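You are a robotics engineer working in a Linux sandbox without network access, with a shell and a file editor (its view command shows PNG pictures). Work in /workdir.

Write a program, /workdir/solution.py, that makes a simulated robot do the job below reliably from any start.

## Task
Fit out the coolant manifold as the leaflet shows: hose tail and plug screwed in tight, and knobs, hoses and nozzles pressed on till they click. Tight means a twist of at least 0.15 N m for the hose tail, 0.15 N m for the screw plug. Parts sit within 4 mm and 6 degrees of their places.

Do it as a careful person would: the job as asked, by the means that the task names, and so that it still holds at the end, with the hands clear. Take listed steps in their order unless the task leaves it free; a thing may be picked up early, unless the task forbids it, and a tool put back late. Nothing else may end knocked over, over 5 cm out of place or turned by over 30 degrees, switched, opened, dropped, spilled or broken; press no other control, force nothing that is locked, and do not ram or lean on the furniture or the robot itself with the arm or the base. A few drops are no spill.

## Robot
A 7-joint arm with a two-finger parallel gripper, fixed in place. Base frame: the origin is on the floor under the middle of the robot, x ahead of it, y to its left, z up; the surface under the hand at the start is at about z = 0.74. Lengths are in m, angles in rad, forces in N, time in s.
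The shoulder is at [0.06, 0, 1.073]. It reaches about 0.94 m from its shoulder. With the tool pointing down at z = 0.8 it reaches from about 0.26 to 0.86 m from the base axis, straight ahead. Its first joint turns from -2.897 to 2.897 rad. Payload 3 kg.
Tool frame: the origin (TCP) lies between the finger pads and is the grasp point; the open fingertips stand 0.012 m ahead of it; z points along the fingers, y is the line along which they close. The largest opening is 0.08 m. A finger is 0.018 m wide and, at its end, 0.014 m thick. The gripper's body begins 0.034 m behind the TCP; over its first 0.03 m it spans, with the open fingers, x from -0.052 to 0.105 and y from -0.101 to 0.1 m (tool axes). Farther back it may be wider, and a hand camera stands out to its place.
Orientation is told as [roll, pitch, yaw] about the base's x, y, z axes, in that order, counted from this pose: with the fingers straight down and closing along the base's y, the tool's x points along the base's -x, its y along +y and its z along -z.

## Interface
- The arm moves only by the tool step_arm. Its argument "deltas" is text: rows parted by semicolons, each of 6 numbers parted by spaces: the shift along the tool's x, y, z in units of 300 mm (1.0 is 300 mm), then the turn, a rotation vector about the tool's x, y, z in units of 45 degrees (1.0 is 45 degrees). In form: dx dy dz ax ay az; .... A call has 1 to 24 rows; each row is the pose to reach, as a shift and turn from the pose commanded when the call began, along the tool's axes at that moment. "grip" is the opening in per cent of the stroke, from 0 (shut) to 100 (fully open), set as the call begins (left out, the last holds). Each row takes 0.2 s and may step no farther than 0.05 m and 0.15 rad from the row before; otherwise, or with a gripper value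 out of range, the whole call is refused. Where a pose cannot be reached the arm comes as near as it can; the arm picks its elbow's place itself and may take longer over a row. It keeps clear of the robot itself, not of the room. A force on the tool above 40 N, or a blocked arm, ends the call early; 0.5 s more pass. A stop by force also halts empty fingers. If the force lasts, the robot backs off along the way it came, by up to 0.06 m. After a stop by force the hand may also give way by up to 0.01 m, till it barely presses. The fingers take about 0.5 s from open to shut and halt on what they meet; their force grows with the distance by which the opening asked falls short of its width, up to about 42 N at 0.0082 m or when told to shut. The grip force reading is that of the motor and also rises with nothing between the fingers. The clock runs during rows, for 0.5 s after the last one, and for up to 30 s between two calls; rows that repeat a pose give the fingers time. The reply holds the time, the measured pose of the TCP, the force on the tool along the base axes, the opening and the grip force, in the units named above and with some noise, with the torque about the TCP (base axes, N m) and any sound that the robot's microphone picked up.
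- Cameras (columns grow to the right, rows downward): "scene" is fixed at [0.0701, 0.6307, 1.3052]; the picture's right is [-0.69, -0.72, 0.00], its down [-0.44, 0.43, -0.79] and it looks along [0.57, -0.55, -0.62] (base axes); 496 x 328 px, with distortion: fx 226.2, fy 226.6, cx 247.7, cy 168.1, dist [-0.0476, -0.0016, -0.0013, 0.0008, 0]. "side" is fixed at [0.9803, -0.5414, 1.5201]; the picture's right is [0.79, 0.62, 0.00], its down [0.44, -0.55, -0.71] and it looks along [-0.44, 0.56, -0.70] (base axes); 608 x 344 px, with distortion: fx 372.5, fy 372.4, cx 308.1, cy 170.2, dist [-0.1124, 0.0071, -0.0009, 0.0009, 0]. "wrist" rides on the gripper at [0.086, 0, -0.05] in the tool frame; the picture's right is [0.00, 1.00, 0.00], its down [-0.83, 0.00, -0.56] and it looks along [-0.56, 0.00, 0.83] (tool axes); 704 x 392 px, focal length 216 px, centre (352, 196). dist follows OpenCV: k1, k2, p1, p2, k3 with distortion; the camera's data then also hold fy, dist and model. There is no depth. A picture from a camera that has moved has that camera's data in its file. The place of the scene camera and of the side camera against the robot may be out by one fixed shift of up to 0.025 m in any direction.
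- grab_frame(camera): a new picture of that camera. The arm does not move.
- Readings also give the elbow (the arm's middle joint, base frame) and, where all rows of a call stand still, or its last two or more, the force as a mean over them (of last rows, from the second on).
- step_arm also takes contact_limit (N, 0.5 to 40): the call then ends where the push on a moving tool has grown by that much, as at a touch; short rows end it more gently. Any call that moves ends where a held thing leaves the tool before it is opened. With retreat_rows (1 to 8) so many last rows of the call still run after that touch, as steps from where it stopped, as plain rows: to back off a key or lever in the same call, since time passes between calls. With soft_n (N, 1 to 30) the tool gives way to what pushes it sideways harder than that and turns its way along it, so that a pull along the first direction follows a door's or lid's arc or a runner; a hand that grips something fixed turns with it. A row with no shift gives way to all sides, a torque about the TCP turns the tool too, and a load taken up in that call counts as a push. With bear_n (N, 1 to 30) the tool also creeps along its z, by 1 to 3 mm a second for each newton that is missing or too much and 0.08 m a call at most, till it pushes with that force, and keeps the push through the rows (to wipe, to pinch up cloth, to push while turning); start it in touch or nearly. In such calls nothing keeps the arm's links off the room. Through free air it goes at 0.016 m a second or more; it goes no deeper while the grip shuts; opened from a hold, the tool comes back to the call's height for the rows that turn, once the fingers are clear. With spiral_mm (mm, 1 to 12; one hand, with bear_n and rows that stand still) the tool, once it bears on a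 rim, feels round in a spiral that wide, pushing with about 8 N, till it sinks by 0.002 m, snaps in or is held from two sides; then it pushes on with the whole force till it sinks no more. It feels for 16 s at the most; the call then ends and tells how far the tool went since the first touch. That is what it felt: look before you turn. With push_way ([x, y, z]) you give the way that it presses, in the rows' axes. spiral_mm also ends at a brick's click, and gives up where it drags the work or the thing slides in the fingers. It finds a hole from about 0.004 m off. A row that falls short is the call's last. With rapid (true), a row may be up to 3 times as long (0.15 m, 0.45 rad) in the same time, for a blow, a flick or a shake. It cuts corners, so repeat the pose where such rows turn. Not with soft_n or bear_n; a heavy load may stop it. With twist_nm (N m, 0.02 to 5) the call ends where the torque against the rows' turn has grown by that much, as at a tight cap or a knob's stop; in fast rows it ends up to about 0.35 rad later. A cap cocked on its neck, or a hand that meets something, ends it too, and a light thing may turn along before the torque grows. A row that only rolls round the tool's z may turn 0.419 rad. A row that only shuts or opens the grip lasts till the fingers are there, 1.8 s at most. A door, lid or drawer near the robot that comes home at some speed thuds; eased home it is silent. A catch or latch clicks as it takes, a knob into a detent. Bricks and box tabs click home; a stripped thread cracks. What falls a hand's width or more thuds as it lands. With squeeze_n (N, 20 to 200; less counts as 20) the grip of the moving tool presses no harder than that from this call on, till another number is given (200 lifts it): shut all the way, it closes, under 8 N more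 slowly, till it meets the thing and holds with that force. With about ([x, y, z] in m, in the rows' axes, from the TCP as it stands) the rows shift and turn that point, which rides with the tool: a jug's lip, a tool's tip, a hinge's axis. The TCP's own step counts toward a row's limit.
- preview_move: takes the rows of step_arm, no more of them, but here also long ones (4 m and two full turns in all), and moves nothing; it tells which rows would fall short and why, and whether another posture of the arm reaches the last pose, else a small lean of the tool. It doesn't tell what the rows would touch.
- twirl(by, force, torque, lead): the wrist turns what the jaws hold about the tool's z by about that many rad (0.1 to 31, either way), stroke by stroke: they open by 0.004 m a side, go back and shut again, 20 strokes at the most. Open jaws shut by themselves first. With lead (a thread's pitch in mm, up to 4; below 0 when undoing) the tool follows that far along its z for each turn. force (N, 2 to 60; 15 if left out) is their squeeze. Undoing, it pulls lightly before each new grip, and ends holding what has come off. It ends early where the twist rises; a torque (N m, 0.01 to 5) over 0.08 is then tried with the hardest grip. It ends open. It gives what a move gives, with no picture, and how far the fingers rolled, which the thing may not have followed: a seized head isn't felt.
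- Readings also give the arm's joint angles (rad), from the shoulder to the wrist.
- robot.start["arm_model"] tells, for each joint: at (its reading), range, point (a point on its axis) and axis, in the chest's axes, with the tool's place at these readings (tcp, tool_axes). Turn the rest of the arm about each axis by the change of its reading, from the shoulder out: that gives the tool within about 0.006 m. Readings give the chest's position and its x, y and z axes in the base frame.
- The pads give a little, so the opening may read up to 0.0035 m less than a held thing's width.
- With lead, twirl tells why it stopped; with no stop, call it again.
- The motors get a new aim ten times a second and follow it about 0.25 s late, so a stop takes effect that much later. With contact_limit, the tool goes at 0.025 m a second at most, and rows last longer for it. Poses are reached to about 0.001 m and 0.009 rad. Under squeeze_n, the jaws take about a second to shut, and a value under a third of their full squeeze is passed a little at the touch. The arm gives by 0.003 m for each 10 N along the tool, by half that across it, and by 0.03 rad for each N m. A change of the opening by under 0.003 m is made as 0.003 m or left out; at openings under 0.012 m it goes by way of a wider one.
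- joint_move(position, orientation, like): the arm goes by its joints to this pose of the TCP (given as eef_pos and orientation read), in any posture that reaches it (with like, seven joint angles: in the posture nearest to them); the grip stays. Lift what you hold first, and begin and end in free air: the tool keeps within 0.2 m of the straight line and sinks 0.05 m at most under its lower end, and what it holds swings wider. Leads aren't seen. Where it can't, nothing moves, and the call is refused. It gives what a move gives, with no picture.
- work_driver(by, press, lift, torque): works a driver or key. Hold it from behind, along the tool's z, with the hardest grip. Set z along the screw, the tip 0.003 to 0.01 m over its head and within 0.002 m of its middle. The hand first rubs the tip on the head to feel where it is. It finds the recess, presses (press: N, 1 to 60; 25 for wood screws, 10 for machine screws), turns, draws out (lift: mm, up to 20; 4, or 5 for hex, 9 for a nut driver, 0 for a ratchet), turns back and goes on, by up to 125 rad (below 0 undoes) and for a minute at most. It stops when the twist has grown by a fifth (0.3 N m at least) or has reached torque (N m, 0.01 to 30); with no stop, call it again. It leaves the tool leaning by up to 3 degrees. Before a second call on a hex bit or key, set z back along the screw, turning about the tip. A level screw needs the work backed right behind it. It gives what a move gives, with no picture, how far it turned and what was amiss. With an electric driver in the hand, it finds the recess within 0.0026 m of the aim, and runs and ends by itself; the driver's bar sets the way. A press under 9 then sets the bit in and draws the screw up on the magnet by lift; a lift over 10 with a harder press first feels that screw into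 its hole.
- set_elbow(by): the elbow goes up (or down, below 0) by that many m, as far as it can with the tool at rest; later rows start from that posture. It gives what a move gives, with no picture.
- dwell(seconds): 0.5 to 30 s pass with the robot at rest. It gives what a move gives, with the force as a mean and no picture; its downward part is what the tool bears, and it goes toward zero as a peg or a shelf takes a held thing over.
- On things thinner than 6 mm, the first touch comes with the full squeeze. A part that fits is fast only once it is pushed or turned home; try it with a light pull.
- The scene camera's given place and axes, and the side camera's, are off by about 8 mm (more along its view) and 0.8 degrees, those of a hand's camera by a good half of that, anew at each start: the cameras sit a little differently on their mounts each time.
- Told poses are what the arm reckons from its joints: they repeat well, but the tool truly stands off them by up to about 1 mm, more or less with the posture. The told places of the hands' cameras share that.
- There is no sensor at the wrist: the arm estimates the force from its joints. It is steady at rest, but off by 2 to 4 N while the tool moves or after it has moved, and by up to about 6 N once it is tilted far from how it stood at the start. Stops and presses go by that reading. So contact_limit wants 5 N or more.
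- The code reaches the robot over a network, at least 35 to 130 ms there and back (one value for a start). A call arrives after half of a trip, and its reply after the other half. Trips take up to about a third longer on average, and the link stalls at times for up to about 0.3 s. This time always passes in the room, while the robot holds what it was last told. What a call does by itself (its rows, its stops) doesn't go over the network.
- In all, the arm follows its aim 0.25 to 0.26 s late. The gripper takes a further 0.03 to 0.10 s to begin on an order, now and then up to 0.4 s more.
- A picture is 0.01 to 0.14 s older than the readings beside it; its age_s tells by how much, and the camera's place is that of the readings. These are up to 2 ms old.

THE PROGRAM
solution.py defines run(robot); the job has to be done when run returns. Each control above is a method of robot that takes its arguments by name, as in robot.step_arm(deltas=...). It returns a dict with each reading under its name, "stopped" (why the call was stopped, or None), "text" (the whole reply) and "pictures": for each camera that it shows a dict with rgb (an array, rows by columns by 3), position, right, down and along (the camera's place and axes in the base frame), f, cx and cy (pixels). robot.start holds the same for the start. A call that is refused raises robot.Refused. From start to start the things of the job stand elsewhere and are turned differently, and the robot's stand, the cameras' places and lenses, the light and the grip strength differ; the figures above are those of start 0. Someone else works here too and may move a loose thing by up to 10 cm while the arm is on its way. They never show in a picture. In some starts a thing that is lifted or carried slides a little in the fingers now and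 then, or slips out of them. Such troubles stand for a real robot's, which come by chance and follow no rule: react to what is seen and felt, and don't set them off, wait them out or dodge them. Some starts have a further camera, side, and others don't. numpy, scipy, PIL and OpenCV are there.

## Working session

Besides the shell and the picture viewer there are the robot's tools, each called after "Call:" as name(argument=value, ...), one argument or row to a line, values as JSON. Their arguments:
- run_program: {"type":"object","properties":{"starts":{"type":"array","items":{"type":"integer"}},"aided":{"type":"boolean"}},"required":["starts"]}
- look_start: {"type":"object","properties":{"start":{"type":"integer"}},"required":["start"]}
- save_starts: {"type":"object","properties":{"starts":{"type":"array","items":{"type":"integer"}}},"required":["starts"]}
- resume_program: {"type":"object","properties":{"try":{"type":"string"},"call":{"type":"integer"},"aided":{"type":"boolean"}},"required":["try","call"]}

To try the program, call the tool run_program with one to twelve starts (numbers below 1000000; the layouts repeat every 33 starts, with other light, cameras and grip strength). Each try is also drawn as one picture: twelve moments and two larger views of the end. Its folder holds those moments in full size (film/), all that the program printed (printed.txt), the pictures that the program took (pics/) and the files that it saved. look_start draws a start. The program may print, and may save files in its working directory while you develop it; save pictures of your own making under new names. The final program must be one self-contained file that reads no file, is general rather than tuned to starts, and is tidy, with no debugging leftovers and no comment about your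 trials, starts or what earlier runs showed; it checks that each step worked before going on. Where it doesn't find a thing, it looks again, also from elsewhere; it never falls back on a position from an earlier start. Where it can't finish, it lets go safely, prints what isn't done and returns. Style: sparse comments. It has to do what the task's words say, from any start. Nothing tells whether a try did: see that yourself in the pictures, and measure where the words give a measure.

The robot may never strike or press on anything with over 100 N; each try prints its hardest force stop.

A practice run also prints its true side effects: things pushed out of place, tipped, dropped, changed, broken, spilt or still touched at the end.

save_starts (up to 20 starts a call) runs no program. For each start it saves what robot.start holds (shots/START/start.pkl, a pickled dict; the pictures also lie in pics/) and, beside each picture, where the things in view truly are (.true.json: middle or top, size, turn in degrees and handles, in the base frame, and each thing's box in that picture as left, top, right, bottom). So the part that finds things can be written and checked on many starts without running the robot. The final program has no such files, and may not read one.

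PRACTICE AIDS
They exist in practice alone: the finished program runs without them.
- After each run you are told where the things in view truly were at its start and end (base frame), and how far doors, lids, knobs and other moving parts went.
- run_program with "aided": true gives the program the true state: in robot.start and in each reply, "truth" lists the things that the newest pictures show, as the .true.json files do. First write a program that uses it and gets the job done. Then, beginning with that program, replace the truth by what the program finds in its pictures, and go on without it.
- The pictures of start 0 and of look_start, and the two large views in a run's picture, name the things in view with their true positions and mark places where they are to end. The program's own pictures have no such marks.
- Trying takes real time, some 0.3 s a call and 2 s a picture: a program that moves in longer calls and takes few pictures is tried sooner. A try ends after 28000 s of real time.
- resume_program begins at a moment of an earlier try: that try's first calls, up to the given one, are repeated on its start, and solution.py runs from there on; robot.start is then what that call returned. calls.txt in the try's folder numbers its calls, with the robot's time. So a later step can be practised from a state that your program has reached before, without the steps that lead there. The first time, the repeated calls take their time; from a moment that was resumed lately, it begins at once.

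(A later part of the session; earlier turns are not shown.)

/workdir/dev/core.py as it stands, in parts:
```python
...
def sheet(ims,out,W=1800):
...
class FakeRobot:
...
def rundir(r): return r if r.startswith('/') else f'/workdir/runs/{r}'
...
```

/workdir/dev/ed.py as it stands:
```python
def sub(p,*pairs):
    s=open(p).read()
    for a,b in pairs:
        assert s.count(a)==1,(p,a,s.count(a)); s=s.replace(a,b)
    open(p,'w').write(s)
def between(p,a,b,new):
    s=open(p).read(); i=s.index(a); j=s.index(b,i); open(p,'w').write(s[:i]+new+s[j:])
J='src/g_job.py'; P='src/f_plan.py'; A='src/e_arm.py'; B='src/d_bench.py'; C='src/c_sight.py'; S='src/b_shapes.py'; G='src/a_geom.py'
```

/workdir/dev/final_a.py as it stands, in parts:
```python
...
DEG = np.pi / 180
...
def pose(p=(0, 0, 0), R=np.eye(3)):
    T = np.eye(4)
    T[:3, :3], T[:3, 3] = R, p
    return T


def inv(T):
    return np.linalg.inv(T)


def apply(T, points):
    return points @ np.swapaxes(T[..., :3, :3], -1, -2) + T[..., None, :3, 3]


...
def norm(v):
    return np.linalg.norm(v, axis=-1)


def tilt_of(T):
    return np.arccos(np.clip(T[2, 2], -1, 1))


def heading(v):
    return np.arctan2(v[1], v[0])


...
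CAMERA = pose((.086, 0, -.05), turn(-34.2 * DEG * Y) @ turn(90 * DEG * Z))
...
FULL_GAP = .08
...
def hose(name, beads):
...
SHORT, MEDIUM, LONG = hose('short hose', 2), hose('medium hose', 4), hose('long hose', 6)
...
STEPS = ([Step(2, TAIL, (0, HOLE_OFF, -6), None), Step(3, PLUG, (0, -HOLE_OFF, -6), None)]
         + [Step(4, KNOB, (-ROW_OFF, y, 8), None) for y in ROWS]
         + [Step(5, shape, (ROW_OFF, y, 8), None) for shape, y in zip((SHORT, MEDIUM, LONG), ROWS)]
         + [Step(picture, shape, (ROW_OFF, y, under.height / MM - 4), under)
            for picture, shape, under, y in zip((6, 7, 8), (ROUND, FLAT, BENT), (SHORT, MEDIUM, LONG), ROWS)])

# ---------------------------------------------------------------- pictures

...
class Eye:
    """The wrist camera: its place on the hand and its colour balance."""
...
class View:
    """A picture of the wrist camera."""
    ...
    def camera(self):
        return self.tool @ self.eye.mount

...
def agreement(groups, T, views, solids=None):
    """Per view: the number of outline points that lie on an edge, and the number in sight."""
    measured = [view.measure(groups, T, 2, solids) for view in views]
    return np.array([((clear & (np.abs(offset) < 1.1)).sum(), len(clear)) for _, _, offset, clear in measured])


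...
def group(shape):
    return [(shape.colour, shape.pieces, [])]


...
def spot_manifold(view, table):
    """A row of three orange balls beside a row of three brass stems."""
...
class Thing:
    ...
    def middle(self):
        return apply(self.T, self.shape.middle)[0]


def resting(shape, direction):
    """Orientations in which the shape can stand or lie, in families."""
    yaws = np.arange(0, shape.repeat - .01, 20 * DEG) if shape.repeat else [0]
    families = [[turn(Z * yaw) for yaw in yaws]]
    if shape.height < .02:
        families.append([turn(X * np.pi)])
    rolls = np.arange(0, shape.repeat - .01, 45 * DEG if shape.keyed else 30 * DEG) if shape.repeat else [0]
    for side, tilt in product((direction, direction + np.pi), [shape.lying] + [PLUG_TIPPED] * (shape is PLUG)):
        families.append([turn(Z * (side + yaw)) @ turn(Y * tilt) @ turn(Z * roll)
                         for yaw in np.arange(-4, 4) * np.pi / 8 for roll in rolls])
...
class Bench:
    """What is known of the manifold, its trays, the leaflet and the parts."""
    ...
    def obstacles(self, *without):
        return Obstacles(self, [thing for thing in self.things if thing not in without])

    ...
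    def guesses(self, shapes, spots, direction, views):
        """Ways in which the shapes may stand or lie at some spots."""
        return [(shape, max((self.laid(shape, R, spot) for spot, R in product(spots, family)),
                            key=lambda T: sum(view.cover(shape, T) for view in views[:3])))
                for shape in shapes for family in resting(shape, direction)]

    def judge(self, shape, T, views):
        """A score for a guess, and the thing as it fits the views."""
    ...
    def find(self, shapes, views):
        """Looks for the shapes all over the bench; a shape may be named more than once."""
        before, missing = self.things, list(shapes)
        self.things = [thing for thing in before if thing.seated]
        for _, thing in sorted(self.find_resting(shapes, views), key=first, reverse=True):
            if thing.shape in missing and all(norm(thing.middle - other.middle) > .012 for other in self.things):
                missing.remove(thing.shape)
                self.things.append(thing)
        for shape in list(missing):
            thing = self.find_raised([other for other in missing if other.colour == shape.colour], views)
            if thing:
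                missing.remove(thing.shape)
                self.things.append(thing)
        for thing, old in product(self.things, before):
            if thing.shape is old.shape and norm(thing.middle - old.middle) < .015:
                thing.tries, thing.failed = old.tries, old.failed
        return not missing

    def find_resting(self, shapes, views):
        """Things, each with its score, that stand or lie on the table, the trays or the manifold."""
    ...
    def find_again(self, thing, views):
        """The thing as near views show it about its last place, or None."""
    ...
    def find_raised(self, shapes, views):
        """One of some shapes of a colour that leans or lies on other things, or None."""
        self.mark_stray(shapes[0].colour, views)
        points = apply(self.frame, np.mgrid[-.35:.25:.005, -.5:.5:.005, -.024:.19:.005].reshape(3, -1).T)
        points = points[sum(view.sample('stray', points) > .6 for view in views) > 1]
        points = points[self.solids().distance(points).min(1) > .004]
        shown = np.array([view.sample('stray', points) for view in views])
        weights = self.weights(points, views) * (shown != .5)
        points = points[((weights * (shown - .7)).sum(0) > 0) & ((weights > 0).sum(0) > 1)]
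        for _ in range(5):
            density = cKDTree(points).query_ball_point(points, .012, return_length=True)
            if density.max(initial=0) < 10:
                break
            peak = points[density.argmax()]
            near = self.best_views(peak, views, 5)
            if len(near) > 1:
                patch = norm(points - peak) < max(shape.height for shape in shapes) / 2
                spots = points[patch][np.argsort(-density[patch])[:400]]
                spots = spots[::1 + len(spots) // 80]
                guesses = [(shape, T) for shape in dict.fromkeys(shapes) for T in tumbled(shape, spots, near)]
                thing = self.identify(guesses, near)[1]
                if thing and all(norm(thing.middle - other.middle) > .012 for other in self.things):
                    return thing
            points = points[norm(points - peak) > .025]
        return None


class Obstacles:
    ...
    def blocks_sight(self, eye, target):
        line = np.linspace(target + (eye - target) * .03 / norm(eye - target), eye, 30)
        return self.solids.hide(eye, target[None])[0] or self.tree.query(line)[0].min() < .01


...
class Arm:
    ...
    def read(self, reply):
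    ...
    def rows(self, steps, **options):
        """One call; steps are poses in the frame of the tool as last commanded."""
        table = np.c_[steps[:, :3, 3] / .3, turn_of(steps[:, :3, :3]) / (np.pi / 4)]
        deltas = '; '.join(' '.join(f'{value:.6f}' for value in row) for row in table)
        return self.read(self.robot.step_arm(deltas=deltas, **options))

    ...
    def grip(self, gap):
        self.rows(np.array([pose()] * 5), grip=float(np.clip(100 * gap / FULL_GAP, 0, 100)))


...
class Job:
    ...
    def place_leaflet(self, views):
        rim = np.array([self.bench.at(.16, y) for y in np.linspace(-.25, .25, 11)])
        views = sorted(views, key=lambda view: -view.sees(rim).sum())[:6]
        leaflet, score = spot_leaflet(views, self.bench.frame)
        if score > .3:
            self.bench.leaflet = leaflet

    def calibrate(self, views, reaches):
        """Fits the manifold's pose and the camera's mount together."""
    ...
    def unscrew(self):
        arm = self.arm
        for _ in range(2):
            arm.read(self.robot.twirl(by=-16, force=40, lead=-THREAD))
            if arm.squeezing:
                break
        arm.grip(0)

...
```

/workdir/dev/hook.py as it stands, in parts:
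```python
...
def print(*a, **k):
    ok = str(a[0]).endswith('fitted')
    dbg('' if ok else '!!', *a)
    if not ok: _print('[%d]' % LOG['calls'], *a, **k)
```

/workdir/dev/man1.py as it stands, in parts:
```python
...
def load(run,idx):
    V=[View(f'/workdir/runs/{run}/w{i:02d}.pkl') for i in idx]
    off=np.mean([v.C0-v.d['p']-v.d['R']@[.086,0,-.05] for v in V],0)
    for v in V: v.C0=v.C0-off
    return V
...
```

```bash
cd /workdir; python3 - <<'EOF'
import glob,json,cv2,numpy as np
for r in ('033_start40213','033_start391552'):
    L=[l.split() for l in open(f'/workdir/runs/{r}/calls.txt')]; t=[float(l[1]) for l in L]; d=[0]+[b-a for a,b in zip(t,t[1:])]
    fs=sorted(glob.glob(f'/workdir/runs/{r}/pics/*_wrist.png'),key=lambda f:int(f.split('/')[-1].split('_')[0]))[1:]
    G=[i for i,l in enumerate(L) if l[3]=='grab_frame']
    for i in range(4,len(L)-1):
        if L[i][3]=='step_arm' and d[i]<1.25:
            n=sum(g<i for g in G); print(r,'short call',L[i][0],round(d[i],1),'after view',n-1,'| around:',' '.join('%s%.1f'%(L[k][3][0],d[k]) for k in range(i-8,i+5)))
    if '391' in r:
        print(' '.join('%d@%s'%(k,L[g][0]) for k,g in enumerate(G) if k>62 and k<125))
        P=[json.load(open(f[:-3]+'json')) for f in fs]
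        tgt=np.array([.335,.735,.81]); ims=[]
        for k,(f,p) in enumerate(zip(fs,P)):
            q=np.array([p['right'],p['down'],p['along']])@(tgt-p['position'])
            if k>60 and 0<q[2] and np.linalg.norm(q)<.33 and abs(q[0])<1.2*q[2] and abs(q[1])<.7*q[2]:
                im=cv2.resize(cv2.imread(f)[:330,112:592],(300,206)); cv2.putText(im,'v%d call %s'%(k,L[G[k]][0]),(3,14),0,.5,(0,255,255)); ims.append(im)
        ims=ims[:20]; ims+=[0*ims[0]]*(-len(ims)%5); cv2.imwrite('/workdir/pics/m.png',np.vstack([np.hstack(ims[i:i+5]) for i in range(0,len(ims),5)]))
EOF
```

```text
033_start40213 short call 655 1.0 after view 100 | around: s1.3 s1.4 s1.3 s1.4 s1.3 s1.3 s1.4 s1.3 s1.0 s1.4 s1.7 s2.6 s2.0
033_start391552 short call 790 1.0 after view 129 | around: s1.4 s1.4 s1.4 s1.4 s1.5 s1.4 s1.4 s1.4 s1.0 s1.4 s1.8 s2.3 s2.0
63@303 64@306 65@319 66@323 67@357 68@359 69@361 70@363 71@366 72@379 73@381 74@410 75@412 76@414 77@416 78@419 79@430 80@432 81@466 82@468 83@470 84@472 85@475 86@488 87@492 88@524 89@526 90@528 91@530 92@535 93@542 94@544 95@548 96@561 97@565 98@600 99@603 100@605 101@608 102@614 103@616 104@618 105@620 106@622 107@624 108@626 109@628 110@630 111@633 112@636 113@640 114@653 115@658 116@692 117@695 118@697 119@699 120@702 121@715 122@718 123@746 124@748
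```

View /workdir/pics/m.png

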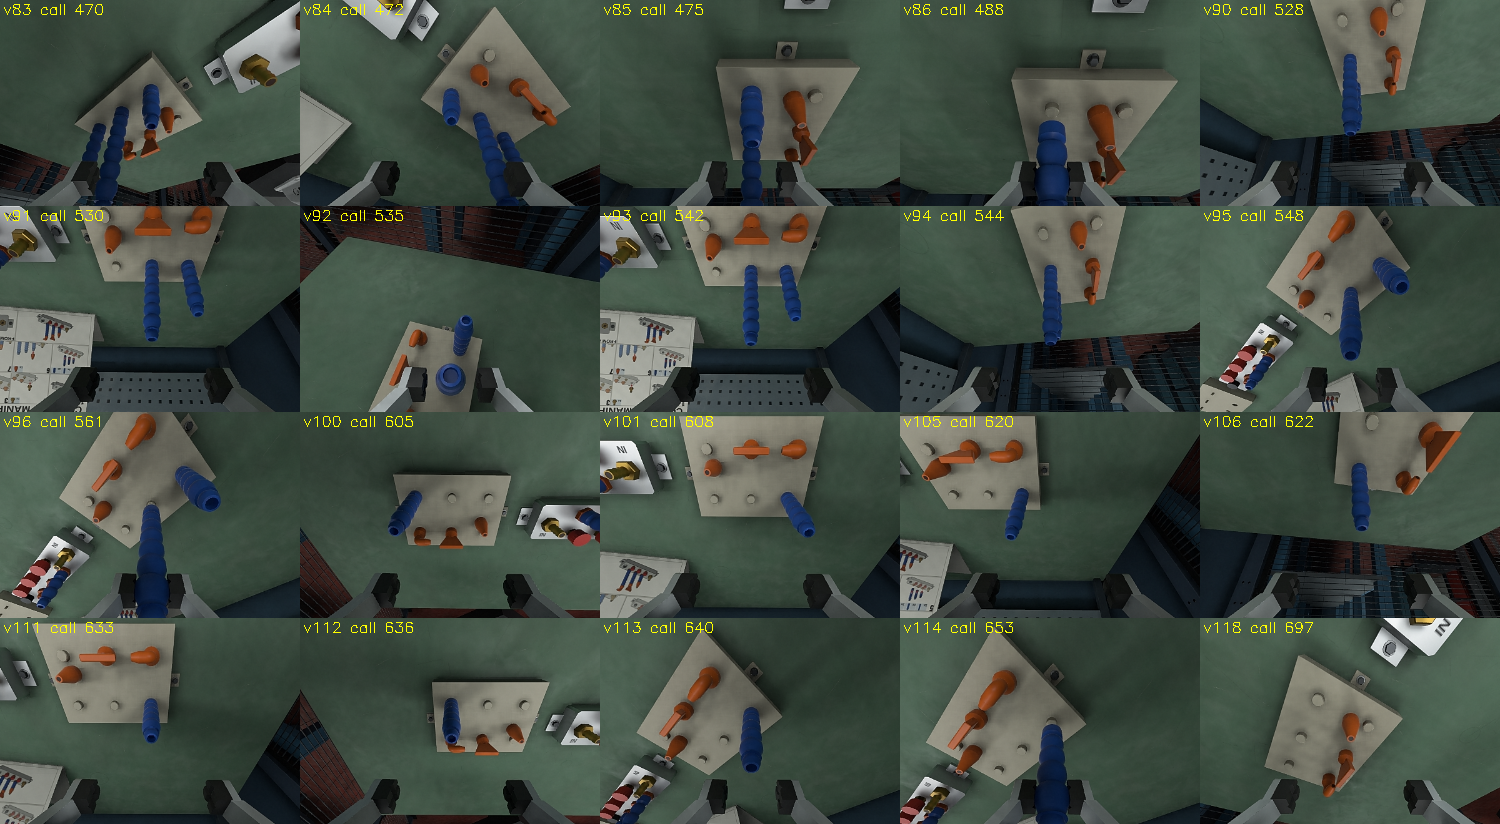

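```bash
cd /workdir; cat > dev/off.py <<'EOF'
from core import *
from PIL import Image
def offline(r):
    r=rundir(r); fs=sorted(glob.glob(r+'/pics/*_wrist.png'),key=lambda f:int(f.split('/')[-1].split('_')[0])); views=[]; eye=None
    for f in fs:
        d=json.load(open(f[:-3]+'json')); d['rgb']=np.array(Image.open(f).convert('RGB'))
        if eye is None: eye=Eye({'pictures':{'wrist':d}}); continue
        R=np.c_[d['right'],d['down'],d['along']]@CAMERA[:3,:3].T
        views.append(View(eye,d,np.array(d['position'])-R@CAMERA[:3,3],.08))
    j=Job(FakeRobot(int(r.split('start')[1]))); j.eye=eye
    j.bench=Bench(next(T for T in (spot_manifold(v,.74) for v in views) if T is not None))
    j.calibrate(views[:3],(12,10,8,6,4,3)); j.calibrate(views[:16],(8,6,4,3,2)); j.calibrate(views[:25],(6,4,3,2,2)); j.place_leaflet(views[:16])
    j.bench.find([s.shape for s in STEPS],views[:16])
    return j,views
EOF
cat > /tmp/t.py <<'EOF'
import sys; sys.path.insert(0,'/workdir/dev')
from off import *
j,V=offline('033_start391552'); b=j.bench
for t in b.things:
    if t.shape.colour=='blue': print(t.shape.name,t.middle,tilt_of(t.T)/DEG)
m=next(t for t in b.things if t.shape is MEDIUM); vs=V[90:92]
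for v in vs: print('cam',v.camera[:3,3],'blocked',b.obstacles(m).blocks_sight(v.camera[:3,3],m.middle))
G=[(MEDIUM,m.T)]+b.guesses([MEDIUM],[m.middle],heading(m.T[:3,2]),vs)
for sh,T in G:
    s,t=b.judge(sh,T,vs); print('%.1f'%s,t.middle,'%.1f'%(tilt_of(t.T)/DEG),agreement(group(sh),t.T,vs).tolist())
f=b.find_again(m,vs); print('found',f.middle,tilt_of(f.T)/DEG)
print(V[92].tool[:3,3])
EOF
OMP_NUM_THREADS=1 python3 /tmp/t.py
```

```text
short hose [0.4039 0.667  0.8008] 1.2074182697257333e-06
long hose [0.358  0.7128 0.841 ] 0.0
medium hose [0.3127 0.759  0.8205] 8.537736462515939e-07
cam [0.4465 0.5886 0.9933] blocked True
cam [0.2527 0.6036 0.9926] blocked False
48.2 [0.3121 0.7592 0.8205] 0.0 [[58, 122], [137, 143]]
48.2 [0.3121 0.7592 0.8205] 0.0 [[58, 122], [137, 143]]
-0.0 [0.3146 0.7586 0.774 ] 90.4 [[32, 107], [4, 160]]
-0.0 [0.3128 0.7587 0.7757] 91.8 [[15, 112], [4, 165]]
found [0.3121 0.7592 0.8205] 0.0
[0.3652 0.7097 0.9078]
```

```bash
cd /workdir; cat > /tmp/t.py <<'EOF'
import sys; sys.path.insert(0,'/workdir/dev')
from off import *
j,V=offline('033_start391552'); b=j.bench
P=np.array([v.camera[:3,3] for v in V])
st=[k for k in range(20,len(V)) if norm(P[k]-P[3])<.01]; print(st)
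k=st[0]; 
for n in (13,):
    vs=V[k:k+n]
    for s,t in sorted(b.find_resting([SHORT,MEDIUM,LONG],vs) if b.things.clear() is None else [],key=first,reverse=True): print('%.1f'%s,t.shape.name,t.middle,'%.1f'%(tilt_of(t.T)/DEG))
    print(b.find([SHORT,MEDIUM,LONG],vs),[(t.shape.name,t.middle) for t in b.things])
print(P[k:k+30].round(2).tolist())
EOF
OMP_NUM_THREADS=1 python3 /tmp/t.py
```

```text
[41, 102]
189.1 long hose [0.3587 0.7129 0.841 ] 0.0
122.6 short hose [0.4042 0.6671 0.8009] 0.0
120.1 medium hose [0.3126 0.7592 0.8207] 0.0
110.1 medium hose [0.3587 0.7129 0.8611] 0.0
True [('long hose', array([0.3587, 0.7129, 0.841 ])), ('short hose', array([0.4042, 0.6671, 0.8009])), ('medium hose', array([0.3126, 0.7592, 0.8207]))]
[[0.57, 0.07, 1.02], [0.36, 0.28, 1.02], [0.15, 0.5, 1.02], [0.18, 0.7, 1.0], [0.33, 0.62, 0.97], [0.72, 0.4, 0.96], [0.51, 0.44, 1.02], [0.79, 0.09, 1.0], [0.78, 0.34, 0.96], [0.6, 0.57, 0.87], [0.62, 0.43, 0.87], [0.61, 0.48, 0.83], [0.61, 0.48, 0.83], [0.34, 0.27, 0.83], [0.3, 0.3, 0.88], [0.44, 0.34, 0.88], [0.28, 0.36, 0.84], [0.28, 0.36, 0.84], [0.66, 0.31, 0.87], [0.56, 0.33, 0.91], [0.7, 0.37, 0.91], [0.83, 0.23, 0.91], [0.69, 0.19, 0.91], [0.66, 0.25, 0.87], [0.66, 0.25, 0.86], [0.42, 0.43, 0.88], [0.43, 0.43, 0.92], [0.57, 0.47, 0.92], [0.78, 0.28, 0.91], [0.64, 0.24, 0.91]]
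```

```bash
cd /workdir; cat > /tmp/reg.py <<'EOF'
import sys; sys.path.insert(0,'/workdir/dev')
from off import *
for r in sorted(glob.glob('/workdir/runs/02[456]*')+glob.glob('/workdir/runs/033*'))[int(sys.argv[1])::2]:
    j,V=offline(r); b=j.bench; found=b.things; b.things=[]
    c=sorted(b.find_resting([s.shape for s in STEPS],V[:16]),key=first,reverse=True)
    extra=[(t.shape.name,int(s),'dup' if any(t.overlaps(o) for o in found) else 'FREE',[int(s2) for s2,t2 in c if t2.shape is t.shape and any(norm(t2.middle-o.middle)<.003 and o.shape is t2.shape for o in found)][:3]) for s,t in c if not any(norm(t.middle-o.middle)<.003 and o.shape is t.shape for o in found)]
    print(r[-11:],len(found),'extra',extra,flush=True)
EOF
cat > /tmp/e6.py <<'EOF'
exec(open('dev/ed.py').read())
sub(B,("""        return apply(self.T, self.shape.middle)[0]

""","""        return apply(self.T, self.shape.middle)[0]

    def encloses(self, point):
        local = apply(inv(self.T), point)[0]
        return norm(local[:2]) < .008 and 0 < local[2] < self.shape.height

    def overlaps(self, other):
        \"\"\"Whether both claim one place, as when a stretch of a hose is taken for a shorter hose.\"\"\"
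        shared = self.encloses(other.middle) or other.encloses(self.middle)
        return norm(self.middle - other.middle) < .012 or (shared and self.shape.colour == other.shape.colour)

"""),
("if thing.shape in missing and all(norm(thing.middle - other.middle) > .012 for other in self.things):","if thing.shape in missing and not any(map(thing.overlaps, self.things)):"),
("if thing and all(norm(thing.middle - other.middle) > .012 for other in self.things):","if thing and not any(map(thing.overlaps, self.things)):"))
sub(A,("""        self.rows(np.array([pose()] * 5), grip=float(np.clip(100 * gap / FULL_GAP, 0, 100)))
""","""        for _ in range(2):
            self.rows(np.array([pose()] * 5), grip=float(np.clip(100 * gap / FULL_GAP, 0, 100)))
            if not self.stopped:
                break
"""))
EOF
python3 /tmp/e6.py; (OMP_NUM_THREADS=1 python3 /tmp/reg.py 0 > /tmp/r0.txt 2>&1 & sleep 3; OMP_NUM_THREADS=1 python3 /tmp/reg.py 1 > /tmp/r1.txt 2>&1; wait); cat /tmp/r0.txt /tmp/r1.txt | cut -c1-260
```

```text
024_start20 11 extra []
024_start22 11 extra []
025_start24 11 extra [('plug', 5, 'FREE', [47])]
025_start26 11 extra []
026_start28 11 extra []
026_start30 11 extra []
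026_start32 11 extra []
start268430 11 extra []
_start40213 11 extra []
_start77125 11 extra []
024_start21 11 extra []
024_start23 11 extra []
025_start25 11 extra []
025_start27 11 extra []
026_start29 11 extra []
026_start31 11 extra []
Traceback (most recent call last):
  File "/tmp/reg.py", line 4, in <module>
    j,V=offline(r); b=j.bench; found=b.things; b.things=[]
        ~~~~~~~^^^
  File "/workdir/dev/off.py", line 12, in offline
    j.calibrate(views[:3],(12,10,8,6,4,3)); j.calibrate(views[:16],(8,6,4,3,2)); j.calibrate(views[:25],(6,4,3,2,2)); j.place_leaflet(views[:16])
    ~~~~~~~~~~~^^^^^^^^^^^^^^^^^^^^^^^^^^^
  File "/workdir/dev/_all.py", line 1425, in calibrate
    bench.frame = fit(FITTING_GROUPS, bench.frame, views, reaches, spread, eye=self.eye)
                  ~~~^^^^^^^^^^^^^^^^^^^^^^^^^^^^^^^^^^^^^^^^^^^^^^^^^^^^^^^^^^^^^^^^^^^
  File "/workdir/dev/_all.py", line 472, in fit
    J, offset = np.concatenate(rows), np.concatenate(offsets)
                ~~~~~~~~~~~~~~^^^^^^
ValueError: need at least one array to concatenate
```

```bash
cd /workdir; cat > /tmp/t.py <<'EOF'
import sys; sys.path.insert(0,'/workdir/dev')
from core import *
from PIL import Image
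ims=[]
for r in sorted(glob.glob('/workdir/runs/02[456]*')+glob.glob('/workdir/runs/033*')):
    fs=sorted(glob.glob(r+'/pics/*_wrist.png'),key=lambda f:int(f.split('/')[-1].split('_')[0])); eye=None; out=[]
    for f in fs[:10]:
        d=json.load(open(f[:-3]+'json')); d['rgb']=np.array(Image.open(f).convert('RGB'))
        if eye is None: eye=Eye({'pictures':{'wrist':d}})
        R=np.c_[d['right'],d['down'],d['along']]@CAMERA[:3,:3].T
        v=View(eye,d,np.array(d['position'])-R@CAMERA[:3,3],.08); T=spot_manifold(v,.74)
        out.append('-' if T is None else '%.2f,%.2f'%tuple(T[:2,3]))
        if '150871' in r and len(ims)<6: im=cv2.resize(d['rgb'][...,::-1],(500,278)); cv2.putText(im,str(np.round(d['position'],2)),(3,14),0,.5,(0,255,255)); ims.append(im)
    print(r[-11:],' '.join(out[:8]))
sheet(ims,'/workdir/pics/m.png',W=1520)
EOF
OMP_NUM_THREADS=1 python3 /tmp/t.py
```

```text
024_start20 0.65,-0.09 0.66,-0.09 0.66,-0.10 0.66,-0.10 0.65,-0.11 0.65,-0.10 0.66,-0.09 -
024_start21 0.53,0.46 0.53,0.46 0.53,0.46 0.53,0.45 0.53,0.44 0.53,0.45 0.52,0.46 -
024_start22 0.65,0.00 0.65,0.00 0.65,0.00 0.65,-0.00 0.65,-0.01 0.65,0.00 0.65,0.01 -
024_start23 0.65,-0.05 0.65,-0.05 0.65,-0.05 0.65,-0.06 0.65,-0.05 0.65,-0.05 0.65,-0.06 -
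025_start24 0.65,-0.11 0.65,-0.11 0.65,-0.10 0.65,-0.11 0.65,-0.12 0.65,-0.11 0.65,-0.10 -
025_start25 0.53,0.47 0.53,0.47 0.54,0.47 0.53,0.46 0.53,0.47 0.54,0.47 0.54,0.46 -
025_start26 0.66,-0.00 0.66,-0.00 0.66,-0.00 0.66,0.00 0.66,0.00 0.66,-0.00 0.67,-0.01 -
025_start27 0.51,0.49 0.51,0.49 0.50,0.50 0.51,0.50 0.51,0.50 0.50,0.50 0.50,0.50 -
026_start28 0.46,0.54 0.46,0.54 0.46,0.54 0.46,0.53 0.46,0.53 0.46,0.53 0.46,0.54 -
026_start29 0.50,0.50 0.50,0.50 0.50,0.50 0.50,0.50 0.51,0.50 0.50,0.50 0.50,0.50 -
026_start30 0.66,-0.06 0.66,-0.06 0.66,-0.06 0.66,-0.06 0.66,-0.07 0.66,-0.06 0.67,-0.07 -
026_start31 0.60,0.40 0.60,0.40 0.60,0.40 0.60,0.39 0.61,0.39 0.60,0.39 0.60,0.40 -
026_start32 0.56,0.43 0.56,0.43 0.57,0.43 0.57,0.42 0.57,0.42 0.57,0.42 0.56,0.43 -
start150871 - - - 0.46,0.52 0.46,0.53 0.46,0.53 0.46,0.52 0.46,0.53
start268430 0.56,0.43 0.56,0.43 0.56,0.43 0.56,0.42 0.57,0.42 0.56,0.43 0.56,0.43 -
start391552 0.53,0.46 0.53,0.46 0.53,0.47 0.53,0.46 0.53,0.46 0.53,0.46 0.52,0.47 -
_start40213 0.65,-0.05 0.65,-0.05 0.65,-0.05 0.65,-0.06 0.65,-0.06 0.65,-0.05 0.65,-0.05 -
start512909 0.65,-0.04 0.65,-0.04 0.66,-0.04 0.65,-0.05 0.65,-0.06 0.65,-0.05 0.65,-0.03 -
_start77125 0.52,0.54 0.52,0.54 0.53,0.54 0.53,0.53 0.53,0.53 0.53,0.53 0.52,0.54 -
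```

View /workdir/pics/m.png

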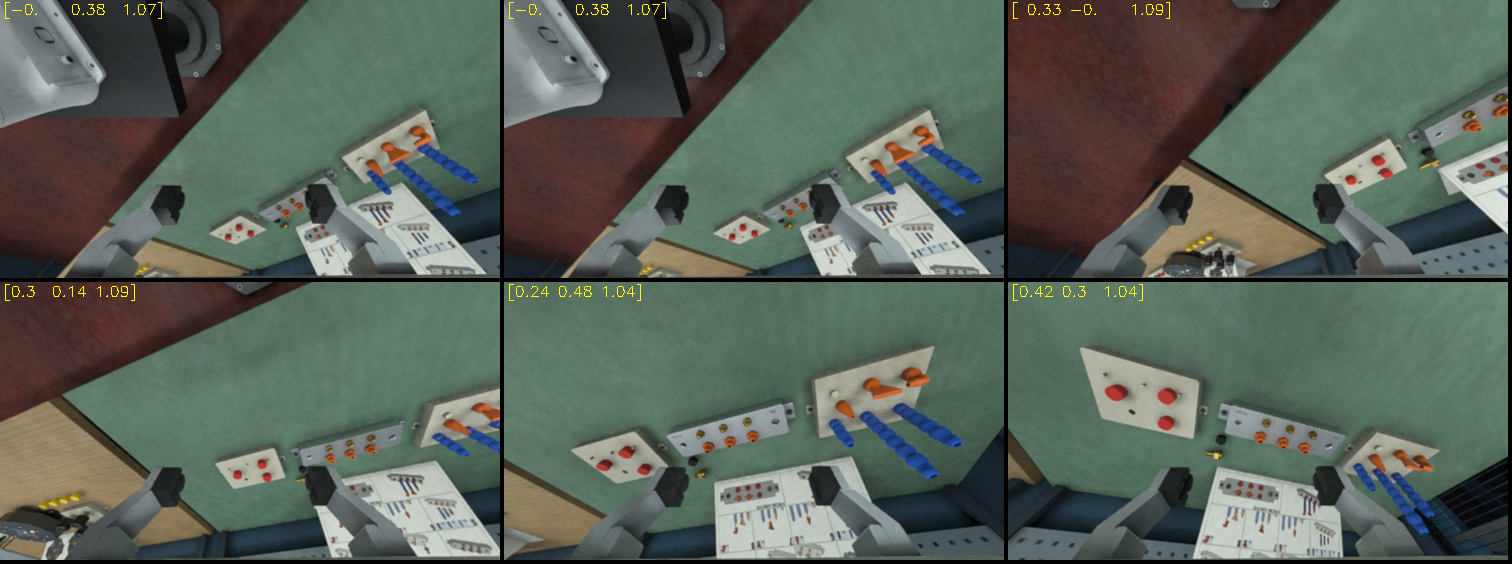

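```bash
cd /workdir; ls; ls dev src; cat dev/build.py; wc -l solution.py src/*; diff solution.py dev/final_a.py && echo same
```

```text
dev
pics
runs
shots
solution.py
src
start0
dev:
_all.py
a.png
b.png
barb.py
brute.py
bs.py
build.py
chk.py
core.py
crop.py
ed.py
final_a.py
fr.py
hook.py
ih.py
ihtest.py
kall.sh
kdbg.py
kin.py
l14.py
leaf.py
leaflets.pkl
lib0.py
loc.py
m_scene0.png
m_scene1.png
m_wrist0.png
m_wrist1.png
man0.py
man1.py
man_005_start0.pkl
man_005_start5.pkl
maps.py
mm.py
mont.py
off.py
parts1.py
prof.py
res.py
summ.py
t1.py
tails.py
up.py
vis0.py
x_cfg.py
x_drop.py
x_full.py
x_hand.py
x_resume.py
x_setup.py
x_slip.py

src:
a_geom.py
b_shapes.py
c_sight.py
d_bench.py
e_arm.py
f_plan.py
g_job.py
z_run.py
import glob,sys
s=''.join(open(f).read() for f in sorted(glob.glob('/workdir/src/[a-y]_*.py')))
for f in sys.argv[1:]: s+=open('/workdir/dev/'+f).read()
open('/workdir/solution.py','w').write(s); compile(s,'solution.py','exec'); print(len(s.splitlines()),'lines')
  1978 solution.py
   146 src/a_geom.py
   127 src/b_shapes.py
   270 src/c_sight.py
   334 src/d_bench.py
   153 src/e_arm.py
   252 src/f_plan.py
   697 src/g_job.py
    11 src/z_run.py
  3968 total
same
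```

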